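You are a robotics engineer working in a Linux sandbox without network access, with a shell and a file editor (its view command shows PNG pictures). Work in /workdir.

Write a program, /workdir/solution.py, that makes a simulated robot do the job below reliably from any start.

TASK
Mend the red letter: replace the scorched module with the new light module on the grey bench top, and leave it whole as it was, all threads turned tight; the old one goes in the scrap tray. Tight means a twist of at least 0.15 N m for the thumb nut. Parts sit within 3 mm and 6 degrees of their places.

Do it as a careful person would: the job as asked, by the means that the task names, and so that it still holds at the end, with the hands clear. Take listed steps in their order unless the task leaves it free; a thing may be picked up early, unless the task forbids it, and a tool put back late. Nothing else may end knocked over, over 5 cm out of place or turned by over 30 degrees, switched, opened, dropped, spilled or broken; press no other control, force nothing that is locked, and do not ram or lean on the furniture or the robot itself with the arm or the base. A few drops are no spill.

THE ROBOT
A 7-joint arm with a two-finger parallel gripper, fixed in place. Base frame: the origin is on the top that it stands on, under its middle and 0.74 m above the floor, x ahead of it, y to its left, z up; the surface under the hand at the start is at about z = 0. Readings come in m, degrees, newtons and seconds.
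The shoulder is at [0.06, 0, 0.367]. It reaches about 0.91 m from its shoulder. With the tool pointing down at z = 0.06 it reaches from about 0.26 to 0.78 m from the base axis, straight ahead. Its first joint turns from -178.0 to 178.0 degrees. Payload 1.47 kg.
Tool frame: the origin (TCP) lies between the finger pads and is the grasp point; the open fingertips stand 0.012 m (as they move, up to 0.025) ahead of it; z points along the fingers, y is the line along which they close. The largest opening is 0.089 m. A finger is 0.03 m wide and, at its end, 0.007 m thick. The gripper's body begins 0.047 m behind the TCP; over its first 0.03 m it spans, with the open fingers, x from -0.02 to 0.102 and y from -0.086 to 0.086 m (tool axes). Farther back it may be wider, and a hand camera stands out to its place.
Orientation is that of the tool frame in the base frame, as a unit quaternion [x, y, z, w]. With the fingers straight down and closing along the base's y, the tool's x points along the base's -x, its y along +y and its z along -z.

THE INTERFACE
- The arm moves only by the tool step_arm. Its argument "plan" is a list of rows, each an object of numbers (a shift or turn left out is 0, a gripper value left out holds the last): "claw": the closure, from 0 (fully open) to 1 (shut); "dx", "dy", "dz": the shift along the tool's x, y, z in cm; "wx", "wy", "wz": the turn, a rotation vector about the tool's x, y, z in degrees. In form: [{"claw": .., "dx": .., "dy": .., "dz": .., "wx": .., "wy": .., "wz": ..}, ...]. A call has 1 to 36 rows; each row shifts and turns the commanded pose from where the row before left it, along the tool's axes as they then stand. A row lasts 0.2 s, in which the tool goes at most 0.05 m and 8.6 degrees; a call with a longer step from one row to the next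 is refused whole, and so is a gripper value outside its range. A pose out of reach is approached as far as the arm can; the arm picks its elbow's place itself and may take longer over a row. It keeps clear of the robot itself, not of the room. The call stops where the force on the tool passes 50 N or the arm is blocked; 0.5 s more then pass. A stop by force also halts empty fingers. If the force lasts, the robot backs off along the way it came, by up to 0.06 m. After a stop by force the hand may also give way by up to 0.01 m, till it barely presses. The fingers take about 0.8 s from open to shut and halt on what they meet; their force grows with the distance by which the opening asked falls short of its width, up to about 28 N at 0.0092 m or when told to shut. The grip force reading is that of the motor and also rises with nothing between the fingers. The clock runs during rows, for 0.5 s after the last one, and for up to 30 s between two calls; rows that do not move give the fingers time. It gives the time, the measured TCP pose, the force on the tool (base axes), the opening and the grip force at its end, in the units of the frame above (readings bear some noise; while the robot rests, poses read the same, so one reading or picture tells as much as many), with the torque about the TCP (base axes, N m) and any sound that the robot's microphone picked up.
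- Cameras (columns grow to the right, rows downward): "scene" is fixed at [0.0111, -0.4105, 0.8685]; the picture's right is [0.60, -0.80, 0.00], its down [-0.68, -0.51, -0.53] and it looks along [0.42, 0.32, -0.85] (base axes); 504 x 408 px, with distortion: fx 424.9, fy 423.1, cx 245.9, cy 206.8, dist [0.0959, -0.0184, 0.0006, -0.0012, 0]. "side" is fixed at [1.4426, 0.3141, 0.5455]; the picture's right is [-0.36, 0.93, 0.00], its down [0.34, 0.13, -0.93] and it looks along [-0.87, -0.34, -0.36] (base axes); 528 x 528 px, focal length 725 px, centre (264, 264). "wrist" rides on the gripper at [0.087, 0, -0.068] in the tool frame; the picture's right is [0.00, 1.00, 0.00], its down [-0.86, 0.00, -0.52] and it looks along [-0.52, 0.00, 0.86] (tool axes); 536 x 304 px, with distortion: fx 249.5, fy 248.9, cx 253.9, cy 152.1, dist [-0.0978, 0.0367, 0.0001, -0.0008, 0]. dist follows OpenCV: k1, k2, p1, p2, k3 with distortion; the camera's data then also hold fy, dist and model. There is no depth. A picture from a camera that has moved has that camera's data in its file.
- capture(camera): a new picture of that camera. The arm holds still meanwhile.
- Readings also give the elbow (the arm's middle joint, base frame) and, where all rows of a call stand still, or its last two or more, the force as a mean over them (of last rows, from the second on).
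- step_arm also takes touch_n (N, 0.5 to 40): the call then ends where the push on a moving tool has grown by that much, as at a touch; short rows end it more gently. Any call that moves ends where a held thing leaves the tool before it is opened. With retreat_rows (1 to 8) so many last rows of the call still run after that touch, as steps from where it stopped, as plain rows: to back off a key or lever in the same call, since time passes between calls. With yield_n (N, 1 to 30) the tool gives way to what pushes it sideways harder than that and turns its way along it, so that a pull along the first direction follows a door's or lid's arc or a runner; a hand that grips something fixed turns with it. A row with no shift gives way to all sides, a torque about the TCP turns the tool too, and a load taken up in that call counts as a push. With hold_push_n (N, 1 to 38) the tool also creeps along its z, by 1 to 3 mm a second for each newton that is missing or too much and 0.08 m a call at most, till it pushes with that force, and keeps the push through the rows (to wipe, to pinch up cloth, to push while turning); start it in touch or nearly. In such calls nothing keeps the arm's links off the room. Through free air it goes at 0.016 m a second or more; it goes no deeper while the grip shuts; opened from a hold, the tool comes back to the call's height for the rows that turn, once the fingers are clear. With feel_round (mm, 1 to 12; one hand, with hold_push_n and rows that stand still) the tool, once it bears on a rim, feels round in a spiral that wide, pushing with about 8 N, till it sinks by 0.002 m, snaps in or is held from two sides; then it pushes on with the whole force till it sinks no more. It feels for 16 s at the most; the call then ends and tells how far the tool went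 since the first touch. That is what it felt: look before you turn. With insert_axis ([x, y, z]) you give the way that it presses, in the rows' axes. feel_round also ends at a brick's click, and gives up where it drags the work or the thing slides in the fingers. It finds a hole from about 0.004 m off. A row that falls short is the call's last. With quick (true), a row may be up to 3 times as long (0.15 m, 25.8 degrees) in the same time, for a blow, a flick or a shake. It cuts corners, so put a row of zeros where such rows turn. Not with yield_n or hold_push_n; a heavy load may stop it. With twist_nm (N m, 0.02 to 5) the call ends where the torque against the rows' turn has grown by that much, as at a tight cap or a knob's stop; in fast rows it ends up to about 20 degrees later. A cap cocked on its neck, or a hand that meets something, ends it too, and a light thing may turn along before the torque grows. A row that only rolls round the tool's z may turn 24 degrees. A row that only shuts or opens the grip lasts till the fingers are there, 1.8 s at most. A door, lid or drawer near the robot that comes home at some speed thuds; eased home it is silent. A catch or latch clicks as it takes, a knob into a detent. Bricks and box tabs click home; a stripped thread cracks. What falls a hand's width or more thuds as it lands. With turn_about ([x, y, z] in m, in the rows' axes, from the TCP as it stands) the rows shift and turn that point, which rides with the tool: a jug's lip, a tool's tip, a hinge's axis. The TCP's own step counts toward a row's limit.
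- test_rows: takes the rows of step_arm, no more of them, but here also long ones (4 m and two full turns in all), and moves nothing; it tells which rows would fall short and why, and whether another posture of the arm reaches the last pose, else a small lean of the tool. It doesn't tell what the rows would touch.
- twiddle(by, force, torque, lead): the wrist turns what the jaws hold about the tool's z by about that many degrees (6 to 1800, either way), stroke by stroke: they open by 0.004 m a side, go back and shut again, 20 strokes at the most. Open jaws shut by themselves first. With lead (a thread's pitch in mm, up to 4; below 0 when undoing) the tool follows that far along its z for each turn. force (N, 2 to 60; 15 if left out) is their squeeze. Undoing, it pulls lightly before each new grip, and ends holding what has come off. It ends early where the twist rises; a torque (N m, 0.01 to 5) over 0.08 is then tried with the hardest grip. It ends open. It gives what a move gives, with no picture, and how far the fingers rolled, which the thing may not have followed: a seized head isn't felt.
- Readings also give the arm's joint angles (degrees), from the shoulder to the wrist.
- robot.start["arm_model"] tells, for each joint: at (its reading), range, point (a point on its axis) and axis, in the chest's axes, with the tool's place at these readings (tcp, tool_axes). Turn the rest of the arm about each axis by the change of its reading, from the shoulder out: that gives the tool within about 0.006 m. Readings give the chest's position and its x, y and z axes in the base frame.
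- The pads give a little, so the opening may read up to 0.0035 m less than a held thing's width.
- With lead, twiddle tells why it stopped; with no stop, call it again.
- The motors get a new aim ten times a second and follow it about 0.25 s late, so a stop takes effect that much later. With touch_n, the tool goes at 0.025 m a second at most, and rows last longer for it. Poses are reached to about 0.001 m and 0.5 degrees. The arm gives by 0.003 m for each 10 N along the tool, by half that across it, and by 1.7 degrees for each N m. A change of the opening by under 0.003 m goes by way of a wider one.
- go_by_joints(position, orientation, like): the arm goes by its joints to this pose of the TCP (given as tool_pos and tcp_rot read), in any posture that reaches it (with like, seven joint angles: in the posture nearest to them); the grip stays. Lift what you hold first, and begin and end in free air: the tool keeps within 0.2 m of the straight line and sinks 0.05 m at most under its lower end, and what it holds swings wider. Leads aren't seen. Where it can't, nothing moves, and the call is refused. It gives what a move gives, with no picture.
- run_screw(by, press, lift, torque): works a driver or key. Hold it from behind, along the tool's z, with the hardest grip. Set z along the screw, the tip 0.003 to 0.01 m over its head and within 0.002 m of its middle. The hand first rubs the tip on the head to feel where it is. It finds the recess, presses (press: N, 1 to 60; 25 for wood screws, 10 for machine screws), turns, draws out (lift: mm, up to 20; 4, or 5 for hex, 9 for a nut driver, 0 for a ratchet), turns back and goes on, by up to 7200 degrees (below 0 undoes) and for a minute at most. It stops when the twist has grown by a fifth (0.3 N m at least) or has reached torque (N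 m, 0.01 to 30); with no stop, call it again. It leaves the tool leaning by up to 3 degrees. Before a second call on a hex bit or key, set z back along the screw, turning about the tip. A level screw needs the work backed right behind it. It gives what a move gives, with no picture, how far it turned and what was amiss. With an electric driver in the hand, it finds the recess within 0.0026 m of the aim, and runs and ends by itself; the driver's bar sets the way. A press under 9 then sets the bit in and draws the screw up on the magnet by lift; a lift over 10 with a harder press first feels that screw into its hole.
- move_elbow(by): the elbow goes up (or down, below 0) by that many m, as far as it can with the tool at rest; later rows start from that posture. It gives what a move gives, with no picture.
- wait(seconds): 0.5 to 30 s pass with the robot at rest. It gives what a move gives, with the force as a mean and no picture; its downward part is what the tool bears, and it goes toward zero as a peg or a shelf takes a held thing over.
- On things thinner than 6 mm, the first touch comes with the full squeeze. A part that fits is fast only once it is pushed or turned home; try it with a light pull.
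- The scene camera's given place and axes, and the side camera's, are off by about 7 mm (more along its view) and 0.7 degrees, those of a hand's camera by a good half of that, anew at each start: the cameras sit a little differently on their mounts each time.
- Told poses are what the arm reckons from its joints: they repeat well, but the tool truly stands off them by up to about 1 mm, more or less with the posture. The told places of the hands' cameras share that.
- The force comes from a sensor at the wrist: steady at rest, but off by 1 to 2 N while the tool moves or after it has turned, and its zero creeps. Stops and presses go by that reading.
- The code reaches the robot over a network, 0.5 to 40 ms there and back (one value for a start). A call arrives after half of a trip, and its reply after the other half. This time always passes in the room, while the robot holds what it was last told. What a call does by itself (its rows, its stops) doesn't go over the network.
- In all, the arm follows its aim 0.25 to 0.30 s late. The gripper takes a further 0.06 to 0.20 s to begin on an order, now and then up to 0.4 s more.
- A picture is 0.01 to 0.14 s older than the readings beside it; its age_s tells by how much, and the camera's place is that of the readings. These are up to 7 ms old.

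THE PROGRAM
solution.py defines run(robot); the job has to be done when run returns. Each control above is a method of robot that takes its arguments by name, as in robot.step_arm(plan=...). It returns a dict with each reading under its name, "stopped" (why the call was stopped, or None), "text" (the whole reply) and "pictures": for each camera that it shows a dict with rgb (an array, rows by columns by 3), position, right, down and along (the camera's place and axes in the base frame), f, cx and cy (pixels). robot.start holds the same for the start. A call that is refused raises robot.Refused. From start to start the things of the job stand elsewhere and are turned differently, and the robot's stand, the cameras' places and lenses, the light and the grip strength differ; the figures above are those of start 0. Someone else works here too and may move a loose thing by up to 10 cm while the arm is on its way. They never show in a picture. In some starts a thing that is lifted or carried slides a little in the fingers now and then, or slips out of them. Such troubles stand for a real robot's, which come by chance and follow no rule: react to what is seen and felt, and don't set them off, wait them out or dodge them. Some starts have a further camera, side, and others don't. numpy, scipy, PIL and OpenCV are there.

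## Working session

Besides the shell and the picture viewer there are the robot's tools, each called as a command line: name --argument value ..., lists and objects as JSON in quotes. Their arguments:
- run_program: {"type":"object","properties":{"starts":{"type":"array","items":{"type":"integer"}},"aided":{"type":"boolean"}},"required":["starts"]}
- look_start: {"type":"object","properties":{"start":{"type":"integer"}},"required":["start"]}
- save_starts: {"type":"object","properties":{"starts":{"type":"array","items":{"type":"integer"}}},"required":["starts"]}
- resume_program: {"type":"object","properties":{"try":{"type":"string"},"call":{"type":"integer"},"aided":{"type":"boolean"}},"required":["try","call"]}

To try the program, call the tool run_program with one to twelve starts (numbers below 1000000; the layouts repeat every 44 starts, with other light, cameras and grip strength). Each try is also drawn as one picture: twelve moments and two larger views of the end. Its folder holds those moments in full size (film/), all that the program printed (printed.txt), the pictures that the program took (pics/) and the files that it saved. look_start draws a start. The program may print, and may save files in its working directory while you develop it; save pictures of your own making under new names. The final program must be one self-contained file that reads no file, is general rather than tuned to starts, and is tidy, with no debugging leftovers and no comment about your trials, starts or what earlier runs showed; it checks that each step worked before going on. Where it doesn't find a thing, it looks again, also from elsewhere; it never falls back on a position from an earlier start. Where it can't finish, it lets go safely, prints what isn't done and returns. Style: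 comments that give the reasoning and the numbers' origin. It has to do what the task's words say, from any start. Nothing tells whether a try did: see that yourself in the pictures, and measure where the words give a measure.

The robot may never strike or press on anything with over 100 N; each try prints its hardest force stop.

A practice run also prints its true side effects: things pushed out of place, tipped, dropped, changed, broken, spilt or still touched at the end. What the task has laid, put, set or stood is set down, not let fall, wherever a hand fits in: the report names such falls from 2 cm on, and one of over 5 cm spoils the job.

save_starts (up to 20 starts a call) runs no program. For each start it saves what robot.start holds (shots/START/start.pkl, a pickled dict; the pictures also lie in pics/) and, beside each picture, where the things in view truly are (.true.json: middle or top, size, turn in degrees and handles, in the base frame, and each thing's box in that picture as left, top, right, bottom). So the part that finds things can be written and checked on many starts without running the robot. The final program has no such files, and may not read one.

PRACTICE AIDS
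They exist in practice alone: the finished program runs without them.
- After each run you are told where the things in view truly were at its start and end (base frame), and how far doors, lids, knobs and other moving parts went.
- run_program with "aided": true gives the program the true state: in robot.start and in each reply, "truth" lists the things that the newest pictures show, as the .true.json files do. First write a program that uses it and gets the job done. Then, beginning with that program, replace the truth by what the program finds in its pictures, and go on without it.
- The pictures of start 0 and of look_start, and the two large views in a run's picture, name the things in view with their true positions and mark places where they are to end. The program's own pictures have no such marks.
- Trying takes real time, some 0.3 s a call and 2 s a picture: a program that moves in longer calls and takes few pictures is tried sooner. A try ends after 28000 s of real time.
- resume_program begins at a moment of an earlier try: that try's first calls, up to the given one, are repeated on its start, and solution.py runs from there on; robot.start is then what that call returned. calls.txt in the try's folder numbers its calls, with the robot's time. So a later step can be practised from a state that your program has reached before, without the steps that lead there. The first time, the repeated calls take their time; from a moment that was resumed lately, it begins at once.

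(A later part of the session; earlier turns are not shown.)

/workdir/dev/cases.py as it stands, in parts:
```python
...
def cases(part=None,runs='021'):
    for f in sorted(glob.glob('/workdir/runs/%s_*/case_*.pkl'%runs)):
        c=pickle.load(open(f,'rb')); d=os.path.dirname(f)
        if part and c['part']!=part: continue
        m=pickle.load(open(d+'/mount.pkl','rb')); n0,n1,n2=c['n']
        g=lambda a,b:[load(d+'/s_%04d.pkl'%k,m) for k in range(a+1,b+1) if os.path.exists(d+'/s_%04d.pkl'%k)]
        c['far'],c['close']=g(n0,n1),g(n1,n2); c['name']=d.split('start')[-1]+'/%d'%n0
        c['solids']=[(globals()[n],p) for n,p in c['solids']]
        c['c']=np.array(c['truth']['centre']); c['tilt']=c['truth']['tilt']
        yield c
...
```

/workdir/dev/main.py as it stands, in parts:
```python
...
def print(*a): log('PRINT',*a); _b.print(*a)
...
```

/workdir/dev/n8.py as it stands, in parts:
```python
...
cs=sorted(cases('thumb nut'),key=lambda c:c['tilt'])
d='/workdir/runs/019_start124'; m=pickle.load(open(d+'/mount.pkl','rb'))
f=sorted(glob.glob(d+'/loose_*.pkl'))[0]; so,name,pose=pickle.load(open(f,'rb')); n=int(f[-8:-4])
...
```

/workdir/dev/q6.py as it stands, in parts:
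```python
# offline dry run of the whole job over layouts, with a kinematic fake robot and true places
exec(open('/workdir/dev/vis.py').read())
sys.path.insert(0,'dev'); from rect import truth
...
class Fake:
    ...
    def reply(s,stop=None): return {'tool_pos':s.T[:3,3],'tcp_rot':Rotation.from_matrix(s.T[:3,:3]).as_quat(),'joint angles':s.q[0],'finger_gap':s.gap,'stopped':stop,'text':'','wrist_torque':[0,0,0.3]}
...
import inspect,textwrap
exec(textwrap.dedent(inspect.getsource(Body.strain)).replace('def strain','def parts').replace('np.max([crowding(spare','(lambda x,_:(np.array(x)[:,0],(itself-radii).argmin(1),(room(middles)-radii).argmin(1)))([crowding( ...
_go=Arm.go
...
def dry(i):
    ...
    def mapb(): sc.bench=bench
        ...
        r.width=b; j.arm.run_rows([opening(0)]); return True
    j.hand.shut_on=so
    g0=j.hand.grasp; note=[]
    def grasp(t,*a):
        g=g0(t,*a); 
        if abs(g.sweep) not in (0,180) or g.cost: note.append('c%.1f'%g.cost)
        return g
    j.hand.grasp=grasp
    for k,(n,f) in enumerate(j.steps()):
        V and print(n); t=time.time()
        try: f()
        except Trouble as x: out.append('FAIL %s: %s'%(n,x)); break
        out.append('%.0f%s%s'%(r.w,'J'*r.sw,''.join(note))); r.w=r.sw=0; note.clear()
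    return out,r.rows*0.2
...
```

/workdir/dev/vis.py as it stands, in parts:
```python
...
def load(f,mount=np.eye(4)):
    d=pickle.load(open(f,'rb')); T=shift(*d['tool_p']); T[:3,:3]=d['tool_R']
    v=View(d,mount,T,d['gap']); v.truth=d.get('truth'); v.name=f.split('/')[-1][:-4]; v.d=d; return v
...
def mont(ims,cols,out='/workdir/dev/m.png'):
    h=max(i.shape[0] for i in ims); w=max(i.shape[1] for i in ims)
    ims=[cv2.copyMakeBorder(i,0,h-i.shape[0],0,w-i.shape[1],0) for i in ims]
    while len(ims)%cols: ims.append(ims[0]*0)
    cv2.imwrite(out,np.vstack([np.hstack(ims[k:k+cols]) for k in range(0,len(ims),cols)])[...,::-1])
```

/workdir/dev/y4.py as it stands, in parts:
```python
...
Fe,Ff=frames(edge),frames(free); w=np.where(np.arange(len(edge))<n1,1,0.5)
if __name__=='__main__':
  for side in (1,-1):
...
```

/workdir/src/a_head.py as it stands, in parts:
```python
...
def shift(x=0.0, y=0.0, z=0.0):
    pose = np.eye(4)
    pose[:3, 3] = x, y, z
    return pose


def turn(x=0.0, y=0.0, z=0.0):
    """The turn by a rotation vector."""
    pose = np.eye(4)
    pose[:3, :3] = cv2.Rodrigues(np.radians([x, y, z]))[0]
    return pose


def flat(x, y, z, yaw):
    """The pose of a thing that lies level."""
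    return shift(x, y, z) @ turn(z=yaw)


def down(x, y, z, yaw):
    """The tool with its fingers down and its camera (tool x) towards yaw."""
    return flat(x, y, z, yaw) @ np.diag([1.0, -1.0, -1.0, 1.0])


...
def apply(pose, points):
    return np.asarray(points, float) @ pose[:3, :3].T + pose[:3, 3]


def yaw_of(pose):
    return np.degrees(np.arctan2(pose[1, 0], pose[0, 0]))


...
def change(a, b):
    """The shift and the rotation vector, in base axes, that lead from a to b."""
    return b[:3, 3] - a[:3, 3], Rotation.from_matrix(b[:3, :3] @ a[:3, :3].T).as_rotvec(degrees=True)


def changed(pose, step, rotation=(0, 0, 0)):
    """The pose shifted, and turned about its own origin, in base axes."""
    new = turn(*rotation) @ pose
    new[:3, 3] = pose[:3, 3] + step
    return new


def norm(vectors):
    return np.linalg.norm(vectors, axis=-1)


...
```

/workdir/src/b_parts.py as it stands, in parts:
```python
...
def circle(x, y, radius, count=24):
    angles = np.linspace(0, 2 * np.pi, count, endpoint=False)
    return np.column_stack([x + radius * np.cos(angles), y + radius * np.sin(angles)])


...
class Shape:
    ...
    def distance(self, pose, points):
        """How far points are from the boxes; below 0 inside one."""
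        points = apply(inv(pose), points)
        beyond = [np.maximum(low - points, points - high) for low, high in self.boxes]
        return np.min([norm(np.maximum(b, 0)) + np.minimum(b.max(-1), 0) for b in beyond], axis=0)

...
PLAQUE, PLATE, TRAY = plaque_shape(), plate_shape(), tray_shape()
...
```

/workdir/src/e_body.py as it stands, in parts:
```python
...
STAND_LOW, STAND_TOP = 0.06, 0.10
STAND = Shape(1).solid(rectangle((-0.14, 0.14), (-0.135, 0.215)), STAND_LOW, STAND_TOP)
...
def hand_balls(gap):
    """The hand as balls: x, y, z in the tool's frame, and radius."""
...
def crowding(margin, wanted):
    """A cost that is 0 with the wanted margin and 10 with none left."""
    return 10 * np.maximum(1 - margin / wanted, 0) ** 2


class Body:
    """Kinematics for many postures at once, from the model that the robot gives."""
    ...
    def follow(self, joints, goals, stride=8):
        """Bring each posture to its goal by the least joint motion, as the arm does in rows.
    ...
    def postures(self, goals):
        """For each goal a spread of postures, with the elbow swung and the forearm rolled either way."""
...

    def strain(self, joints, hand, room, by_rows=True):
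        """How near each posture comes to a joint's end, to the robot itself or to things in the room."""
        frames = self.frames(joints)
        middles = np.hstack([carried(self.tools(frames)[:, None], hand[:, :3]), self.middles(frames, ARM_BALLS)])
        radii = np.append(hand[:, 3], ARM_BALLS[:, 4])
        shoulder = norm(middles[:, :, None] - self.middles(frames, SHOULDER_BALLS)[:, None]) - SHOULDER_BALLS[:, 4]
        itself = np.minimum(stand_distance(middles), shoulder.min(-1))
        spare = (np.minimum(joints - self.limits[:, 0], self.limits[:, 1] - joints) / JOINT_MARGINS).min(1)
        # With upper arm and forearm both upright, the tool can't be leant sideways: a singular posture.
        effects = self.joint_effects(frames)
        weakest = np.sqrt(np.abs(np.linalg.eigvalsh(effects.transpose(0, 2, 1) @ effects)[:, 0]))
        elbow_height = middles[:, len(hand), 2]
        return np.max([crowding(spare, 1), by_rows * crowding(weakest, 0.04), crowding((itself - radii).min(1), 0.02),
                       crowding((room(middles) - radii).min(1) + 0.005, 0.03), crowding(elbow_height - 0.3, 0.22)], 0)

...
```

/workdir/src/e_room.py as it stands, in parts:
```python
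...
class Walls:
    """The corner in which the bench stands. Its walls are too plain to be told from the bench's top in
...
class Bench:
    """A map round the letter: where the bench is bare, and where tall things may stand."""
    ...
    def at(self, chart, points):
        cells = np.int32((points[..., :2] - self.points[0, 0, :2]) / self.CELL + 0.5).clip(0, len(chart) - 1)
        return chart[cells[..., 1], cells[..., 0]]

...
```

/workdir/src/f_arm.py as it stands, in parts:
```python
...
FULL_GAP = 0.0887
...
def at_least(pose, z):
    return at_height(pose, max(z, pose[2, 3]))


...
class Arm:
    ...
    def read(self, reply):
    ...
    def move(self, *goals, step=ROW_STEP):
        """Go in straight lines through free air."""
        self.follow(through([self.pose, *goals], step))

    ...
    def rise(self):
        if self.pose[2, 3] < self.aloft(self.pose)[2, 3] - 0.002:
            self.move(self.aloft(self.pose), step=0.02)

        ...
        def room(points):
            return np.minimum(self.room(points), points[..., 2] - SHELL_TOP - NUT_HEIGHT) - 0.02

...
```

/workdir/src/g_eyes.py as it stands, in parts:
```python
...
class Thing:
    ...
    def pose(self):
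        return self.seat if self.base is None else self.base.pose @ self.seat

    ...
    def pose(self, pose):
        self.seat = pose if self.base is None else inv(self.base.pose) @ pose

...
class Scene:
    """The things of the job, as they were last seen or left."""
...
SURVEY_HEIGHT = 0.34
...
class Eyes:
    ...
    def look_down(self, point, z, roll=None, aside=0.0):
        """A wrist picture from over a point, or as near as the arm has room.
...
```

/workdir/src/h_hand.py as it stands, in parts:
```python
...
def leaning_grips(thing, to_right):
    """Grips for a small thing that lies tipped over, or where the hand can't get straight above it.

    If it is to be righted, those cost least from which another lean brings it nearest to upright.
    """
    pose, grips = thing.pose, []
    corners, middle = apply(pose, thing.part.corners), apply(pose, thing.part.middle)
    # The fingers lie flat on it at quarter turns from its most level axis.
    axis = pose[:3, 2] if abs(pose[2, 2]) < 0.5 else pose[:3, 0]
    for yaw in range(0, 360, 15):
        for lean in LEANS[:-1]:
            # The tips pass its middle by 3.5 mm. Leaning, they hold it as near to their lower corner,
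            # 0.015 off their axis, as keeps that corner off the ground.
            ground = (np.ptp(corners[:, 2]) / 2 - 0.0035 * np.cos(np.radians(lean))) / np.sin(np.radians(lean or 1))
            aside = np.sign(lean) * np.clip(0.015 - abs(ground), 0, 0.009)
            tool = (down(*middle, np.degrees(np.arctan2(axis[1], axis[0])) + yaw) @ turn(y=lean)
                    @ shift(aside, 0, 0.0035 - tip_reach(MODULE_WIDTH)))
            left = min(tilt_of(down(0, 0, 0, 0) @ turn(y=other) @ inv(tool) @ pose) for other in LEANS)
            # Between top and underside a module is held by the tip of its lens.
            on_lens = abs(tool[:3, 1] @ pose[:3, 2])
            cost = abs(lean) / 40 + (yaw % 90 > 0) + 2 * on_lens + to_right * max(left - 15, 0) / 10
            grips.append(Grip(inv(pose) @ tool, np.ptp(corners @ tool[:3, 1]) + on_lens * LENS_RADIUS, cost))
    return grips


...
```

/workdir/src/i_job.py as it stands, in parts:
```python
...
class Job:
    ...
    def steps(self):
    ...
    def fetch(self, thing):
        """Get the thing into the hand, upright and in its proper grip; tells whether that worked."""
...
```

View /workdir/runs/028_start292/film.png

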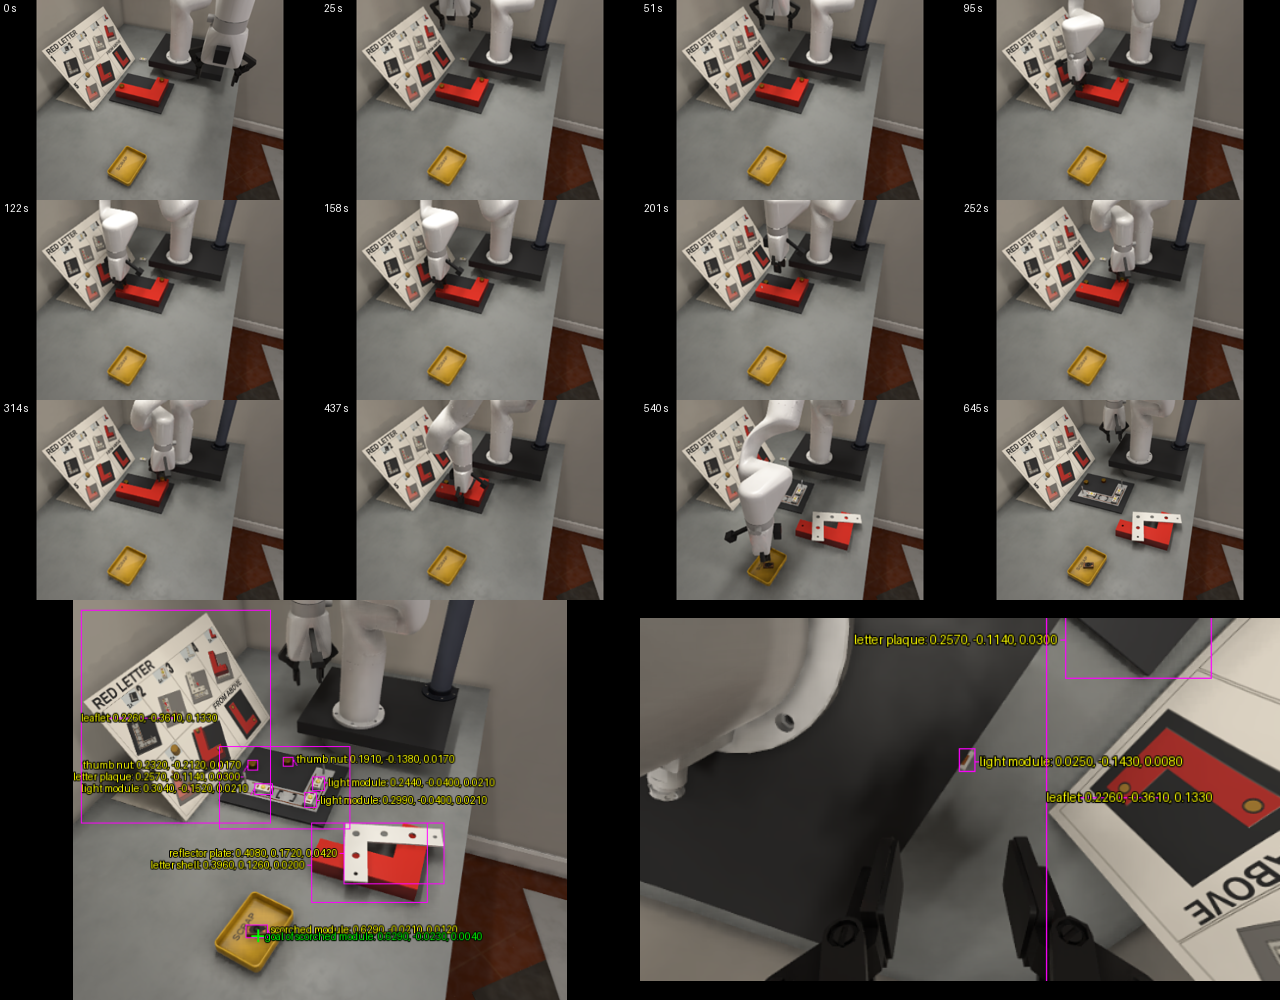

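```bash
cd /workdir; cat src/a_head.py | sed -n 1,104p; grep -n "MODULE\|LENS" src/b_parts.py | head -20; grep -n "def tip_reach" -A6 src/*.py; grep -n "light module" runs/028_start292/log.txt | head -20 | cut -c1-200
```

```text
"""Mend the red letter.

The leaflet gives the stack, from the bottom: plaque with two studs, four light
modules in cradles, reflector plate, red shell, two thumb nuts. The program
takes it down to the modules, swaps the scorched one and builds it up again.

Lengths are in m, angles in degrees. A pose is a 4 x 4 matrix in the base frame.
"""
from collections import namedtuple
from contextlib import suppress
from functools import partial

import cv2
import numpy as np
from scipy import ndimage, optimize
from scipy.spatial.transform import Rotation


class Trouble(Exception):
    """A step that can't be finished."""


class Lost(Trouble):
    """The thing that was held has left the fingers."""


class OutOfReach(Trouble):
    """The arm can't make the move that was asked."""


# ---------------------------------------------------------------- poses

def shift(x=0.0, y=0.0, z=0.0):
    pose = np.eye(4)
    pose[:3, 3] = x, y, z
    return pose


def turn(x=0.0, y=0.0, z=0.0):
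    """The turn by a rotation vector."""
    pose = np.eye(4)
    pose[:3, :3] = cv2.Rodrigues(np.radians([x, y, z]))[0]
    return pose


def flat(x, y, z, yaw):
    """The pose of a thing that lies level."""
    return shift(x, y, z) @ turn(z=yaw)


def down(x, y, z, yaw):
    """The tool with its fingers down and its camera (tool x) towards yaw."""
    return flat(x, y, z, yaw) @ np.diag([1.0, -1.0, -1.0, 1.0])


def raised(pose, by):
    return shift(z=by) @ pose


def at_height(pose, z):
    return raised(pose, z - pose[2, 3])


def inv(pose):
    return np.linalg.inv(pose)


def apply(pose, points):
    return np.asarray(points, float) @ pose[:3, :3].T + pose[:3, 3]


def yaw_of(pose):
    return np.degrees(np.arctan2(pose[1, 0], pose[0, 0]))


def tilt_of(pose):
    return np.degrees(np.arccos(np.clip(pose[2, 2], -1, 1)))


def wrap(angle):
    return (angle + 180) % 360 - 180


def change(a, b):
    """The shift and the rotation vector, in base axes, that lead from a to b."""
    return b[:3, 3] - a[:3, 3], Rotation.from_matrix(b[:3, :3] @ a[:3, :3].T).as_rotvec(degrees=True)


def changed(pose, step, rotation=(0, 0, 0)):
    """The pose shifted, and turned about its own origin, in base axes."""
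    new = turn(*rotation) @ pose
    new[:3, 3] = pose[:3, 3] + step
    return new


def norm(vectors):
    return np.linalg.norm(vectors, axis=-1)


def apart(a, b):
    """The level distance between two poses."""
    return norm(a[:2, 3] - b[:2, 3])


18:MODULE_LENGTH, MODULE_WIDTH, MODULE_HEIGHT = 0.036, 0.018, 0.011
20:LENS_RADIUS, LENS_HOLE_RADIUS = 0.0055, 0.0075
140:        shape.ring(x, y, PLATE_HEIGHT, LENS_HOLE_RADIUS, 12)
155:    shape = Shape(0.002).loop(MODULE_OUTLINE, MODULE_HEIGHT).solid(MODULE_OUTLINE, 0, MODULE_HEIGHT)
157:        shape.loop(oblong(0.004, 0.010) + (x, 0), MODULE_HEIGHT)
163:    shape = Shape(0.002).block(MODULE_OUTLINE, 0, MODULE_HEIGHT)
164:    for foot, top in zip(lifted(MODULE_OUTLINE, 0), lifted(MODULE_OUTLINE, MODULE_HEIGHT)):
169:MODULE_OUTLINE = oblong(MODULE_LENGTH, MODULE_WIDTH)
173:MODULE, SOOTY_MODULE, MODULE_BOX = module_shape((-0.013, 0.013)), module_shape(()), module_box()
src/b_parts.py:177:def tip_reach(gap):
src/b_parts.py-178-    """How far the fingertips stand ahead of the TCP.
src/b_parts.py-179-
src/b_parts.py-180-    They ride on links 0.055 long, which gives the stated 0.012 when open and 0.025 at most.
src/b_parts.py-181-    """
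src/b_parts.py-182-    return np.sqrt(0.055 ** 2 - (gap / 2 - 0.009) ** 2) - 0.030
src/b_parts.py-183-
504:856 >> find_on_bench light moduleNone
506:858    search light module 0.53(237.4 -209.0 -0.0 y46.3 t0.0) 0.33(691.4 -67.0 -0.0 y11.6 t0.0) 1.3s
507:859    search light module 0.62(11.4 -211.0 -0.0 y75.3 t0.0) 0.56(185.4 -135.0 -0.0 y46.3 t0.0) 0.55(231.4 -207.0 -0.0 y57.9 t0.0) 1.2s
508:860    search light module 0.54(187.4 -135.0 -0.0 y46.3 t0.0) 0.45(229.4 -215.0 -0.0 y17.4 t0.0) 0.36(11.4 -211.0 -0.0 y150.6 t0.0) 1.4s
509:861    search light module 0.60(13.4 -211.0 -0.0 y75.3 t0.0) 0.52(189.4 -139.0 -0.0 y86.9 t0.0) 0.48(235.4 -217.0 -0.0 y17.4 t0.0) 1.0s
514:869    search light module 0.76(13.4 -211.0 -0.0 y98.4 t0.0) 0.1s
516:869 >> transfer light module(13.6 -211.4 -0.0 y95.0 t0.0) letter(255.4 -113.0 -0.0 y-179.6 t0.0)
517:869 >> fetch light module(13.6 -211.4 -0.0 y95.0 t0.0)
518:869 >> pick light module(13.6 -211.4 -0.0 y95.0 t0.0)
519:869 >> grasp light module(13.6 -211.4 -0.0 y95.0 t0.0)
526:876 >> pick light module(13.6 -211.4 -0.0 y95.0 t0.0)
527:876 >> grasp light module(13.6 -211.4 -0.0 y95.0 t0.0)
534:888    search light module 0.72(25.6 -141.4 -0.0 y92.7 t0.0) 0.1s
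535:888    confirm light module (13.6 -211.4 -0.0 y95.0 t0.0) -> (13.6 -211.4 -0.0 y95.0 t0.0) share 0.12 UNSEEN
536:888 >> find_again light module(13.6 -211.4 -0.0 y95.0 t0.0)
537:888 >> find_loose light module(13.6 -211.4 -0.0 y95.0 t0.0)
540:889 >> poses_of_small light module(13.6 -211.4 -0.0 y95.0 t0.0)
596:946    FOUND light module (24.4 -141.8 -0.0 y95.9 t0.0) tilt 0 mid [  24.36 -141.84    5.5 ]
597:946 >> pick light module(24.4 -141.8 -0.0 y95.9 t0.0)
598:946 >> grasp light module(24.4 -141.8 -0.0 y95.9 t0.0)
```

save_starts --starts '[292,87]'

```text
shots/292: start.pkl, pics/000_scene.true.json, pics/000_wrist.true.json, pics/000_side.true.json
shots/87: start.pkl, pics/000_scene.true.json, pics/000_wrist.true.json, pics/000_side.true.json
```

```bash
cd /workdir; grep -n "take_off_shell\|take_overview\|map_bench\|sight_letter" runs/028_start292/log.txt | head -20; awk '/take_off_shell/{f=1} f{print; if(++n>24) exit}' runs/028_start292/log.txt | cut -c1-150; sed -n 516,536p runs/028_start292/log.txt | cut -c1-200
```

```text
14:8 >> take_overview
45:36 >> take_overview
69:60 >> map_bench
91:73 >> map_bench
113:83 >> map_bench
115:84 >> sight_letter
192:306 >> sight_letter
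318:714 >> take_off_shell
319:714 >> take_overview
339:734 >> sight_letter
347:737 >> map_bench
391:775 >> sight_letter
450:816 >> sight_letter
714 >> take_off_shell
714 >> take_overview
715 #202 step n=4 t394 (190.6 -137.8 105.2 y15.1 t0.4) F [-0.04, 0.05, 0.53] T [-0.01, 0.02, 0.0] g36.7/0 q [25, 33, -90, 166, -111, -36, 35] 
715    plan_rows n3 cost 0.24 worst 0.00 opt 0 0.2s
718 #203 step n=26 t400 (268.8 -118.5 339.3 y-164.7 t0.3) F [-0.26, 0.34, -0.2] T [-0.12, -0.16, 0.0] g36.7/0 q [94, 24, -138, 132, -163, -67, -68] 
719 #204 cap wrist
719    plan_rows n3 cost 5.07 worst 3.07 opt 2 0.1s
720    plan_joints cost 1.38 worst 0.00 opt 0 h 0.17 [-22. -49.  -6. 154.  -5.  76.  50.] 1.0s
721 #205 step n=4 t402 (268.8 -118.5 339.3 y-164.7 t0.3) F [-0.26, 0.35, -0.25] T [-0.13, -0.16, -0.01] g36.7/0 q [94, 24, -138, 132, -163, -67, -68] 
722 #206 go_b  t404 (450.6 -128.8 258.3 y129.1 t31.8) F [0.0, 0.3, 0.3] T [-0.1, -0.04, -0.05] g36.7/0 q [62, 7, -103, 138, -121, -33, -41] 
723 #207 go_b  t406 (500.7 -221.3 286.7 y54.2 t41.3) F [0.0, 0.0, 0.0] T [-0.03, 0.0, -0.03] g36.7/0 q [35, -12, -71, 143, -84, 3, -9] 
724 #208 go_b  t407 (398.2 -244.3 322.5 y-19.3 t25.4) F [0.3, 0.5, 0.3] T [-0.06, 0.07, -0.05] g36.7/0 q [7, -31, -39, 148, -45, 40, 21] 
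725 #209 go_b  t409 (268.3 -119.1 340.3 y-74.6 t0.4) F [0.4, -0.1, -0.2] T [0.0, 0.05, 0.01] g36.7/0 q [-23, -50, -5, 154, -4, 75, 50] 
726 #210 step n=5 t410 (268.4 -119.3 340.3 y-75.0 t0.3) F [0.08, -0.21, 0.0] T [-0.01, -0.01, 0.01] g36.7/0 q [-23, -49, -6, 154, -4, 76, 50] 
727 #211 cap wrist
727    plan_rows n3 cost 0.13 worst 0.00 opt 0 0.1s
730 #212 step n=15 t414 (268.2 -119.5 339.9 y15.3 t0.2) F [0.2, -0.13, 0.29] T [0.0, 0.03, 0.0] g36.7/0 q [1, -54, -23, 153, -19, 79, -25] 
731 #213 cap wrist
731    plan_rows n3 cost 0.14 worst 0.01 opt 0 0.0s
733 #214 step n=15 t417 (268.1 -119.5 339.3 y105.0 t0.2) F [-0.07, -0.14, -0.15] T [-0.01, -0.02, 0.01] g36.7/0 q [25, -66, -38, 151, -34, 89, -97] 
734 #215 cap wrist
734 >> sight_letter
734    plan_rows n24 cost 0.09 worst 0.01 opt 21 0.3s
735 #216 step n=9 t420 (267.8 -119.8 170.5 y60.0 t0.1) F [0.31, -0.29, -0.31] T [-0.01, -0.04, 0.01] g36.7/0 q [15, -45, -57, 170, -50, 51, -55] 
736 #217 cap wrist
869 >> transfer light module(13.6 -211.4 -0.0 y95.0 t0.0) letter(255.4 -113.0 -0.0 y-179.6 t0.0)
869 >> fetch light module(13.6 -211.4 -0.0 y95.0 t0.0)
869 >> pick light module(13.6 -211.4 -0.0 y95.0 t0.0)
869 >> grasp light module(13.6 -211.4 -0.0 y95.0 t0.0)
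869    plan_rows n2 cost 111.71 worst 9.96 opt 1 0.2s
871    plan_joints cost 113.34 worst 9.96 opt 1 h 0.17 [-78. -22. -22. 139.  -9.  63.  -9.] 1.2s
872    plan_joints cost 114.19 worst 9.96 opt 1 h 0.20 [-87. -30. -18. 167. -13.  42.  -8.] 1.3s
873    plan_joints cost 113.37 worst 9.96 opt 1 h 0.22 [-124.  -39.   17.  142.   11.   76.  -28.] 1.2s
874    plan_joints cost 113.24 worst 9.96 opt 1 h 0.25 [-93. -33.  -7. 135.  -4.  77. -13.] 1.3s
876    plan_joints cost 121.92 worst 18.58 opt 1 h 0.27 [-84. -27. -16. 139.  -8.  67. -10.] 1.4s
876 >> pick light module(13.6 -211.4 -0.0 y95.0 t0.0)
876 >> grasp light module(13.6 -211.4 -0.0 y95.0 t0.0)
878    plan_rows n144 cost 3.15 worst 1.88 opt 112 1.7s
880    plan_joints cost 6.02 worst 3.14 opt 123 h 0.17 [-123.  -18.   11.  162.   16.   50. -159.] 1.9s
886 #302 step n=17 t559 (-6.9 -212.3 63.5 y5.2 t28.4) F [-0.02, -0.05, -0.44] T [0.02, 0.05, -0.02] g32.0/0 q [-12, -24, -123, 163, -4, 25, -135] 
886 #303 test_rows {'n': 2} {}
886 #304 step n=1 t560 (-6.9 -212.3 63.5 y5.2 t28.4) F [0.14, -0.04, 0.2] T [0.01, 0.04, -0.04] g50.0/0 q [-12, -24, -123, 163, -4, 25, -135] 
887 #305 cap wrist
888    search light module 0.72(25.6 -141.4 -0.0 y92.7 t0.0) 0.1s
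888    confirm light module (13.6 -211.4 -0.0 y95.0 t0.0) -> (13.6 -211.4 -0.0 y95.0 t0.0) share 0.12 UNSEEN
888 >> find_again light module(13.6 -211.4 -0.0 y95.0 t0.0)
```

```bash
cd /workdir; cat > dev/r1.py <<'E'
exec(open('/workdir/dev/vis.py').read())
import inspect,textwrap
exec(textwrap.dedent(inspect.getsource(Body.strain)).replace('def strain','def parts').replace('np.max([crowding(spare','(lambda x,_:(np.array(x)[:,0],(itself-radii).argmin(1),(room(middles)-radii).argmin(1)))([crowding(spare'))
R='runs/028_start292/'; mount=pickle.load(open(R+'mount.pkl','rb'))
views=[load(R+'s_%04d.pkl'%n,mount) for n in (204,211,213,215)]
sc=Scene(); L=flat(.2554,-.113,0,-179.6); sc.letter.pose=L; sc.walls=Walls(L); sc.bench=Bench(views,L,sc.walls)
body=Body(pickle.load(open('shots/292/start.pkl','rb')))
if __name__=='__main__':
    b=sc.bench
    im=np.zeros(b.inside_tall.shape+(3,),np.uint8); im[...,0]=255*(b.inside_tall>0); im[...,1]=200*(b.elbow_room>0); im[...,2]=255*(STAND.distance(shift(z=-STAND_LOW),b.points)<=0)
    im=cv2.resize(im,None,fx=3,fy=3,interpolation=0)
    for p in ((.0244,-.1418),(.0136,-.2114),(0.226,-0.361)):
        c=np.int32((np.array(p)-b.points[0,0,:2])/b.CELL*3); cv2.circle(im,tuple(map(int,c)),4,(255,255,255),-1)
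    mont([im[::-1].copy()]+[np.vstack([v.rgb for v in views[:2]]).astype(np.uint8)],2)
    M=flat(.0244,-.1418,0,95.9); hand=hand_balls(0.032); res=[]
    for along in (0,-0.006,-0.012,-0.016):
      for yaw in (0,15,-15,180,165,195):
        for lean in (-28,-16,0,16,22,28,34,40,50):
          for side in (0,-12,12):
            T=M@down(along,0,0.006,yaw)@turn(y=lean)@turn(x=side)@shift(z=0.0035-0.025)
            res.append((along,yaw,lean,side,T))
    Q=body.postures([r[-1] for r in res]); n=Q.shape[1]; G=np.repeat([r[-1] for r in res],n,0)
    Q,e=body.follow(Q.reshape(-1,7),G); s=(body.strain(Q,hand,sc.room)+100*(e>.002)).reshape(-1,n)
    for al in (0,-0.006,-0.012,-0.016):
      for sd in (0,1):
        ks=[k for k in np.argsort(s.min(1)) if res[k][0]==al and bool(res[k][3])==sd][:3]
        for k in ks: q=Q[k*n+s[k].argmin()]; print(res[k][:4],'%.1f'%s[k].min(),np.round(q),*parts(body,q[None],hand,sc.room))
E
python dev/r1.py
```

```text
(0, -15, 40, 0) 1.0 [-65.  33. -28. 151.  25.  44. 159.] [0.   0.   1.03 0.35 0.  ] [12] [11]
(0, 0, 34, 0) 2.1 [-76.  24. -16. 159.   4.  31. 168.] [1.14 0.   2.06 0.   0.  ] [4] [13]
(0, 0, 40, 0) 2.3 [-118.   29.   18.  152.  -27.   43. -168.] [0.83 0.   1.03 2.31 0.  ] [12] [11]
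(0, -15, 50, -12) 0.9 [-85.  39. -20. 141.  22.  57. 156.] [0.   0.   0.89 0.21 0.  ] [1] [13]
(0, 0, 40, -12) 1.6 [-81.  30. -17. 151.  15.  43. 154.] [0.   0.   1.6  0.35 0.  ] [12] [11]
(0, -15, 40, -12) 1.9 [-80.  32. -24. 150.  28.  46. 150.] [0.   0.   1.94 0.   0.  ] [5] [13]
(-0.006, -15, 40, 0) 0.9 [-138.   33.   28.  150.  -29.   46. -160.] [0.   0.   0.7  0.93 0.  ] [12] [11]
(-0.006, -15, 34, 0) 1.5 [-65.  28. -28. 156.  27.  37. 158.] [0.   0.   1.46 0.   0.  ] [12] [13]
(-0.006, 0, 34, 0) 1.5 [-69.  26. -20. 158.  10.  33. 164.] [0.   0.   1.46 0.   0.  ] [12] [13]
(-0.006, -15, 50, -12) 0.7 [-87.  39. -18. 140.  20.  57. 158.] [0.   0.   0.   0.69 0.  ] [12] [13]
(-0.006, -15, 40, -12) 1.6 [-108.   29.   -2.  150.    9.   43.  165.] [0.   0.   1.57 0.   0.  ] [12] [13]
(-0.006, 0, 40, -12) 1.8 [-103.   29.    0.  150.   -1.   43.  166.] [0.16 0.   1.14 1.79 0.  ] [12] [11]
(-0.012, -15, 34, 0) 1.4 [-65.  28. -28. 155.  27.  38. 159.] [0.   0.   1.42 0.   0.  ] [12] [13]
(-0.012, 0, 34, 0) 1.4 [-69.  26. -20. 157.  10.  33. 164.] [0.   0.   1.43 0.21 0.  ] [12] [13]
(-0.012, 15, 34, 0) 2.5 [-128.   29.   30.  155.  -46.   42. -162.] [0.   0.   2.5  0.13 0.  ] [4] [13]
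(-0.012, -15, 40, -12) 1.1 [-98.  30.  -9. 149.  16.  44. 160.] [0.   0.   1.09 0.   0.  ] [12] [13]
(-0.012, -15, 50, -12) 1.4 [-87.  39. -18. 139.  21.  58. 158.] [0.   0.   0.   1.44 0.  ] [12] [13]
(-0.012, 15, 34, -12) 1.7 [-71.  27. -20. 154.  13.  37. 147.] [0.   0.   1.67 0.86 0.  ] [12] [13]
(-0.016, 15, 34, 0) 1.2 [-142.   35.   42.  153.  -55.   50. -156.] [0.   0.   1.2  0.69 0.  ] [12] [13]
(-0.016, -15, 34, 0) 1.3 [-65.  29. -28. 154.  26.  38. 159.] [0.   0.   1.25 0.21 0.  ] [12] [13]
(-0.016, 0, 34, 0) 1.3 [-69.  26. -20. 156.  10.  34. 164.] [0.   0.   1.26 0.86 0.  ] [12] [13]
(-0.016, -15, 40, -12) 0.7 [-98.  30.  -9. 148.  16.  45. 161.] [0.   0.   0.69 0.14 0.  ] [12] [13]
(-0.016, 0, 34, -12) 1.9 [-26.  61. -59. 148.  65.  71. 116.] [0.   0.   1.91 0.86 0.06] [12] [13]
(-0.016, -15, 34, 12) 1.9 [ -95.   25.    1.  154.  -16.   36. -162.] [0.   0.   1.79 1.94 0.  ] [12] [13]
```

View /workdir/dev/m.png

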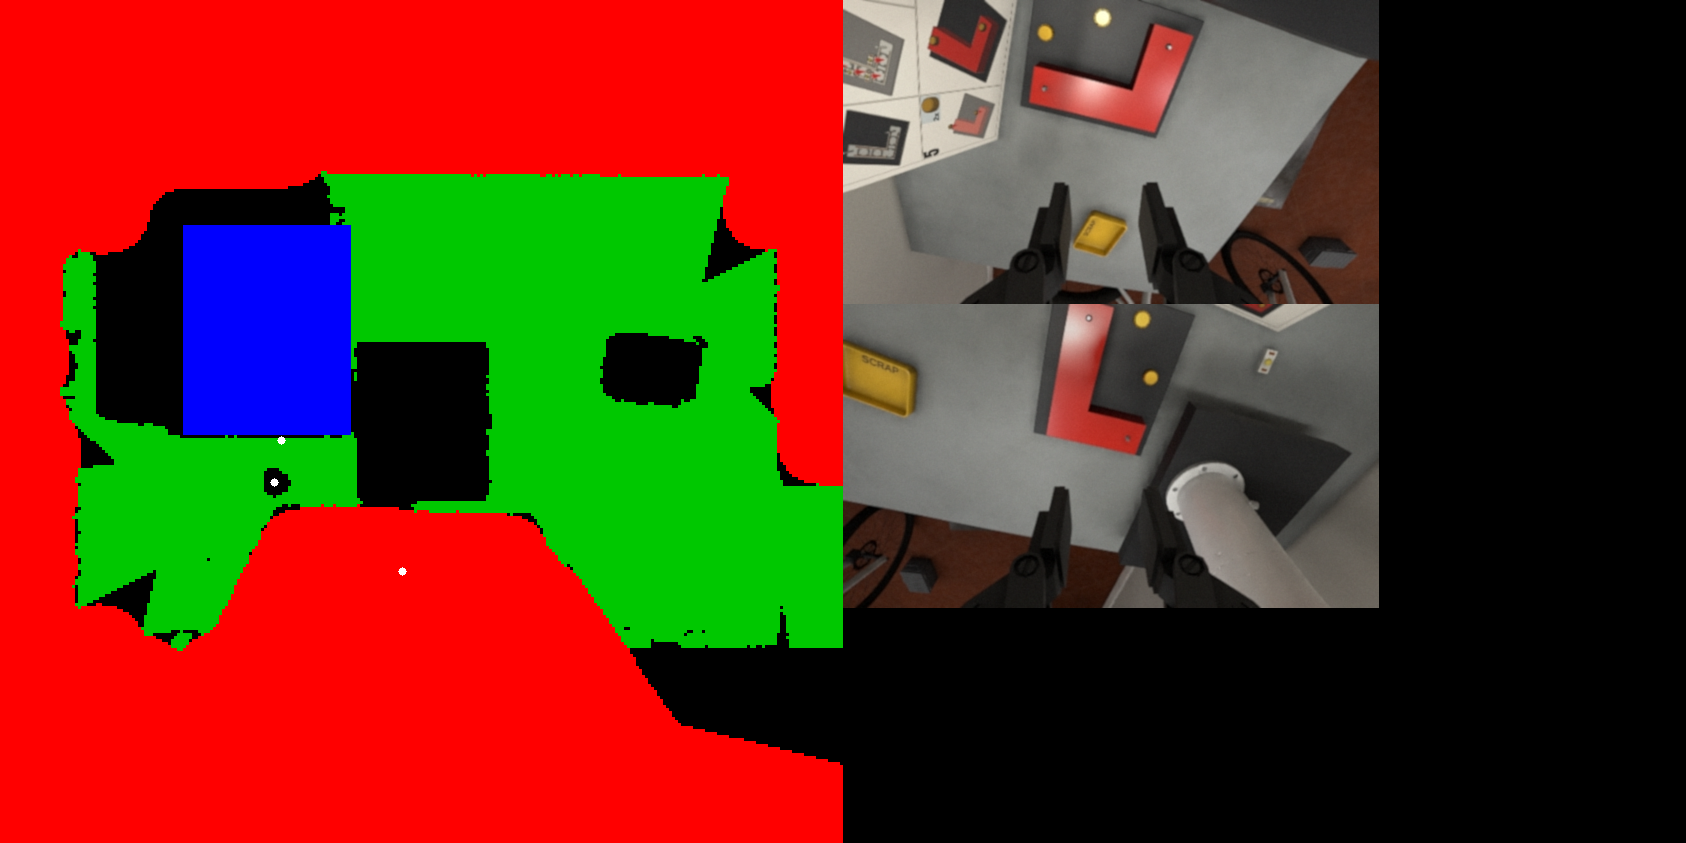

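```bash
cd /workdir; python - <<'E'
s=open('dev/q6.py').read()
a=s.index('    for k,(n,f) in enumerate(j.steps()):')
s=s[:a]+'''    sc.letter.pose,sc.walls=L,W; mapb(); sc.tray.seat=TR
    for t in (sc.shell,sc.plate,*sc.nuts): t.base,t.seat=None,shift(5,5)
    rng=np.random.default_rng(i); b0=bench; m=sc.new_module; out=[]; n=0
    j.arm.move(at_least(j.arm.pose,SURVEY_HEIGHT)); e.look_down(L[:3,3],SURVEY_HEIGHT); q0,T0=r.q.copy(),r.T.copy()
    for _ in range(200):
        if n>=int(sys.argv[1]): break
        a=rng.uniform(0,360); P2=shift(*apply(turn(z=a),(rng.uniform(0.04,0.1),0,0)))@M
        if PLAQUE.distance(L,P2[:3,3])<0.03 or bench.at(bench.inside_tall,P2[:3,3])>-0.03 or norm(P2[:2,3])<0.125: continue
        n+=1
        ds=STAND.distance(shift(z=-STAND_LOW),P2[:3,3])
        if ds>0.12 and bench.at(bench.inside_tall,P2[:3,3])<-0.12: out.append('.'); continue
        r.q,r.T,r.gap=q0.copy(),T0.copy(),FULL_GAP; j.arm.read(r.reply()); j.hand.thing=None; m.base,m.seat=None,P2; r.w=0
        try:
            with suppress(OutOfReach): e.look_down(P2[:3,3],0.15)
            r.w=0; e.find_loose=lambda t:None
            j.fetch(m); j.arm.rise(); out.append('%.0f'%r.w)
        except Trouble as x: out.append('FAIL(%.3f,%.3f,%.0f d%.0f)'%(*P2[:2,3],yaw_of(P2),ds*1000))
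    return out,0
if len(sys.argv)>2 and sys.argv[2].endswith('.py'): exec(open(sys.argv.pop(2)).read())
for i in [int(a) for a in sys.argv[2:] if a[0]!='-']:
    t=time.time(); o,s=dry(i); print('%2d'%i,' '.join(o),'cpu %.0fs'%(time.time()-t),flush=True)
'''
open('dev/q7.py','w').write(s)
E
cat > dev/v1.py <<'E'
def drawn_back(pose, z):
    back = max(0, z - pose[2, 3]) / -pose[2, 2]
    lean = change(down(0, 0, 0, yaw_of(pose)), pose)[1]
    return changed(pose @ shift(z=-back), 0, -lean * back / 0.245)
E
(OMP_NUM_THREADS=1 timeout 570 python dev/q7.py 6 0 1 7 11 19 28 31 38 43 > /tmp/a0.txt 2>&1 &) ; OMP_NUM_THREADS=1 timeout 570 python dev/q7.py 6 dev/v1.py 0 1 7 11 19 28 31 38 43 > /tmp/a1.txt 2>&1; sleep 3; cat /tmp/a0.txt; echo; cat /tmp/a1.txt
```

```text
 0 2 2 0 0 0 0 cpu 33s
 1 1 4 2 0 4 FAIL(0.134,-0.108,16 d0) cpu 52s
 7 FAIL(0.144,0.025,-32 d4) 2 0 . 1 0 cpu 35s
11 FAIL(0.106,-0.116,-7 d0) 0 FAIL(0.115,-0.090,-7 d0) 2 0 0 cpu 63s
19 FAIL(-0.096,-0.112,169 d0) 0 0 FAIL(-0.077,-0.117,169 d0) 0 FAIL(-0.073,-0.131,169 d0) cpu 50s
28 1 1 FAIL(-0.029,-0.134,-85 d0) 3 7 1 cpu 57s
31 0 0 0 0 4 . cpu 17s
38 0 0 0 0 0 2 cpu 45s
43 0 0 0 6 1 0 cpu 60s

 0 2 2 0 0 0 0 cpu 34s
 1 1 4 2 0 4 FAIL(0.134,-0.108,16 d0) cpu 51s
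 7 FAIL(0.144,0.025,-32 d4) 2 0 . 1 0 cpu 34s
11 FAIL(0.106,-0.116,-7 d0) 0 FAIL(0.115,-0.090,-7 d0) 2 0 0 cpu 63s
19 FAIL(-0.096,-0.112,169 d0) 0 0 FAIL(-0.077,-0.117,169 d0) 0 FAIL(-0.073,-0.131,169 d0) cpu 51s
28 1 1 FAIL(-0.029,-0.134,-85 d0) 3 3 1 cpu 59s
31 0 0 0 0 4 . cpu 17s
38 0 0 0 0 0 2 cpu 44s
43 0 0 0 6 1 0 cpu 61s
```

```bash
cd /workdir; python - <<'E'
s=open('dev/q7.py').read()
s=s.replace("if ds>0.12 and bench.at(bench.inside_tall,P2[:3,3])<-0.12:","if ds>0.015:")
open('dev/q7.py','w').write(s)
E
cat dev/v1.py > dev/v2.py; cat > dev/v3.py <<'E'
exec(inspect.getsource(leaning_grips).replace('LEANS[:-1]','LEANS'))
E
cat dev/v3.py >> dev/v2.py
(OMP_NUM_THREADS=1 timeout 570 python dev/q7.py 20 dev/v3.py 0 1 7 11 19 28 31 38 43 > /tmp/a0.txt 2>&1 &) ; OMP_NUM_THREADS=1 timeout 570 python dev/q7.py 20 dev/v2.py 0 1 7 11 19 28 31 38 43 > /tmp/a1.txt 2>&1; sleep 3; cat /tmp/a0.txt; echo; cat /tmp/a1.txt
```

```text
 0 . 1 . . . . . . . 1 . . . . . FAIL(0.094,-0.092,50 d0) . 1 . . cpu 48s
 1 . 1 . . . 4 FAIL(0.107,-0.103,16 d0) . 0 . . 5 . . . . 1 . . . cpu 66s
 7 FAIL(0.144,0.025,-32 d4) . . . . . . 5 . FAIL(0.139,0.022,-32 d0) . . . FAIL(0.117,0.111,-32 d0) . . . . . . cpu 50s
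11 FAIL(0.106,-0.116,-7 d0) . FAIL(0.115,-0.090,-7 d0) 2 . . FAIL(0.114,-0.100,-7 d0) . . . . . . 2 2 . . . . 8 cpu 88s
19 FAIL(-0.096,-0.112,169 d0) . . FAIL(-0.077,-0.117,169 d0) . 4 . 2 . . 2 . . 3 . . . . 9 3 cpu 86s
28 . . FAIL(-0.029,-0.134,-85 d0) . 7 . 6 . . . . . 5 . FAIL(0.046,-0.126,-85 d0) . . . . . cpu 57s
31 . . . . . . . . 1 . . . . . . . . . . . cpu 10s
38 . . . . . 0 . 4 2 . . FAIL(0.096,-0.122,-49 d0) . 9 . 2 2 . . . cpu 71s
43 . . . 4 1 . FAIL(0.105,-0.095,-179 d0) FAIL(0.084,-0.110,-179 d0) . 7 . . . . 6 . FAIL(0.056,-0.115,-179 d0) . . FAIL(0.092,-0.104,-179 d0) cpu 91s

 0 . 0 . . . . . . . 1 . . . . . FAIL(0.094,-0.092,50 d0) . 1 . . cpu 47s
 1 . 1 . . . 4 FAIL(0.107,-0.103,16 d0) . 0 . . 5 . . . . 1 . . . cpu 67s
 7 FAIL(0.144,0.025,-32 d4) . . . . . . 5 . FAIL(0.139,0.022,-32 d0) . . . FAIL(0.117,0.111,-32 d0) . . . . . . cpu 52s
11 FAIL(0.106,-0.116,-7 d0) . FAIL(0.115,-0.090,-7 d0) 2 . . FAIL(0.114,-0.100,-7 d0) . . . . . . 2 0 . . . . 5 cpu 83s
19 FAIL(-0.096,-0.112,169 d0) . . FAIL(-0.077,-0.117,169 d0) . 4 . 2 . . 2 . . 3 . . . . 9 3 cpu 91s
28 . . FAIL(-0.029,-0.134,-85 d0) . 3 . 6 . . . . . 5 . FAIL(0.046,-0.126,-85 d0) . . . . . cpu 58s
31 . . . . . . . . 1 . . . . . . . . . . . cpu 10s
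38 . . . . . 0 . 4 2 . . FAIL(0.096,-0.122,-49 d0) . 9 . 2 2 . . . cpu 73s
```

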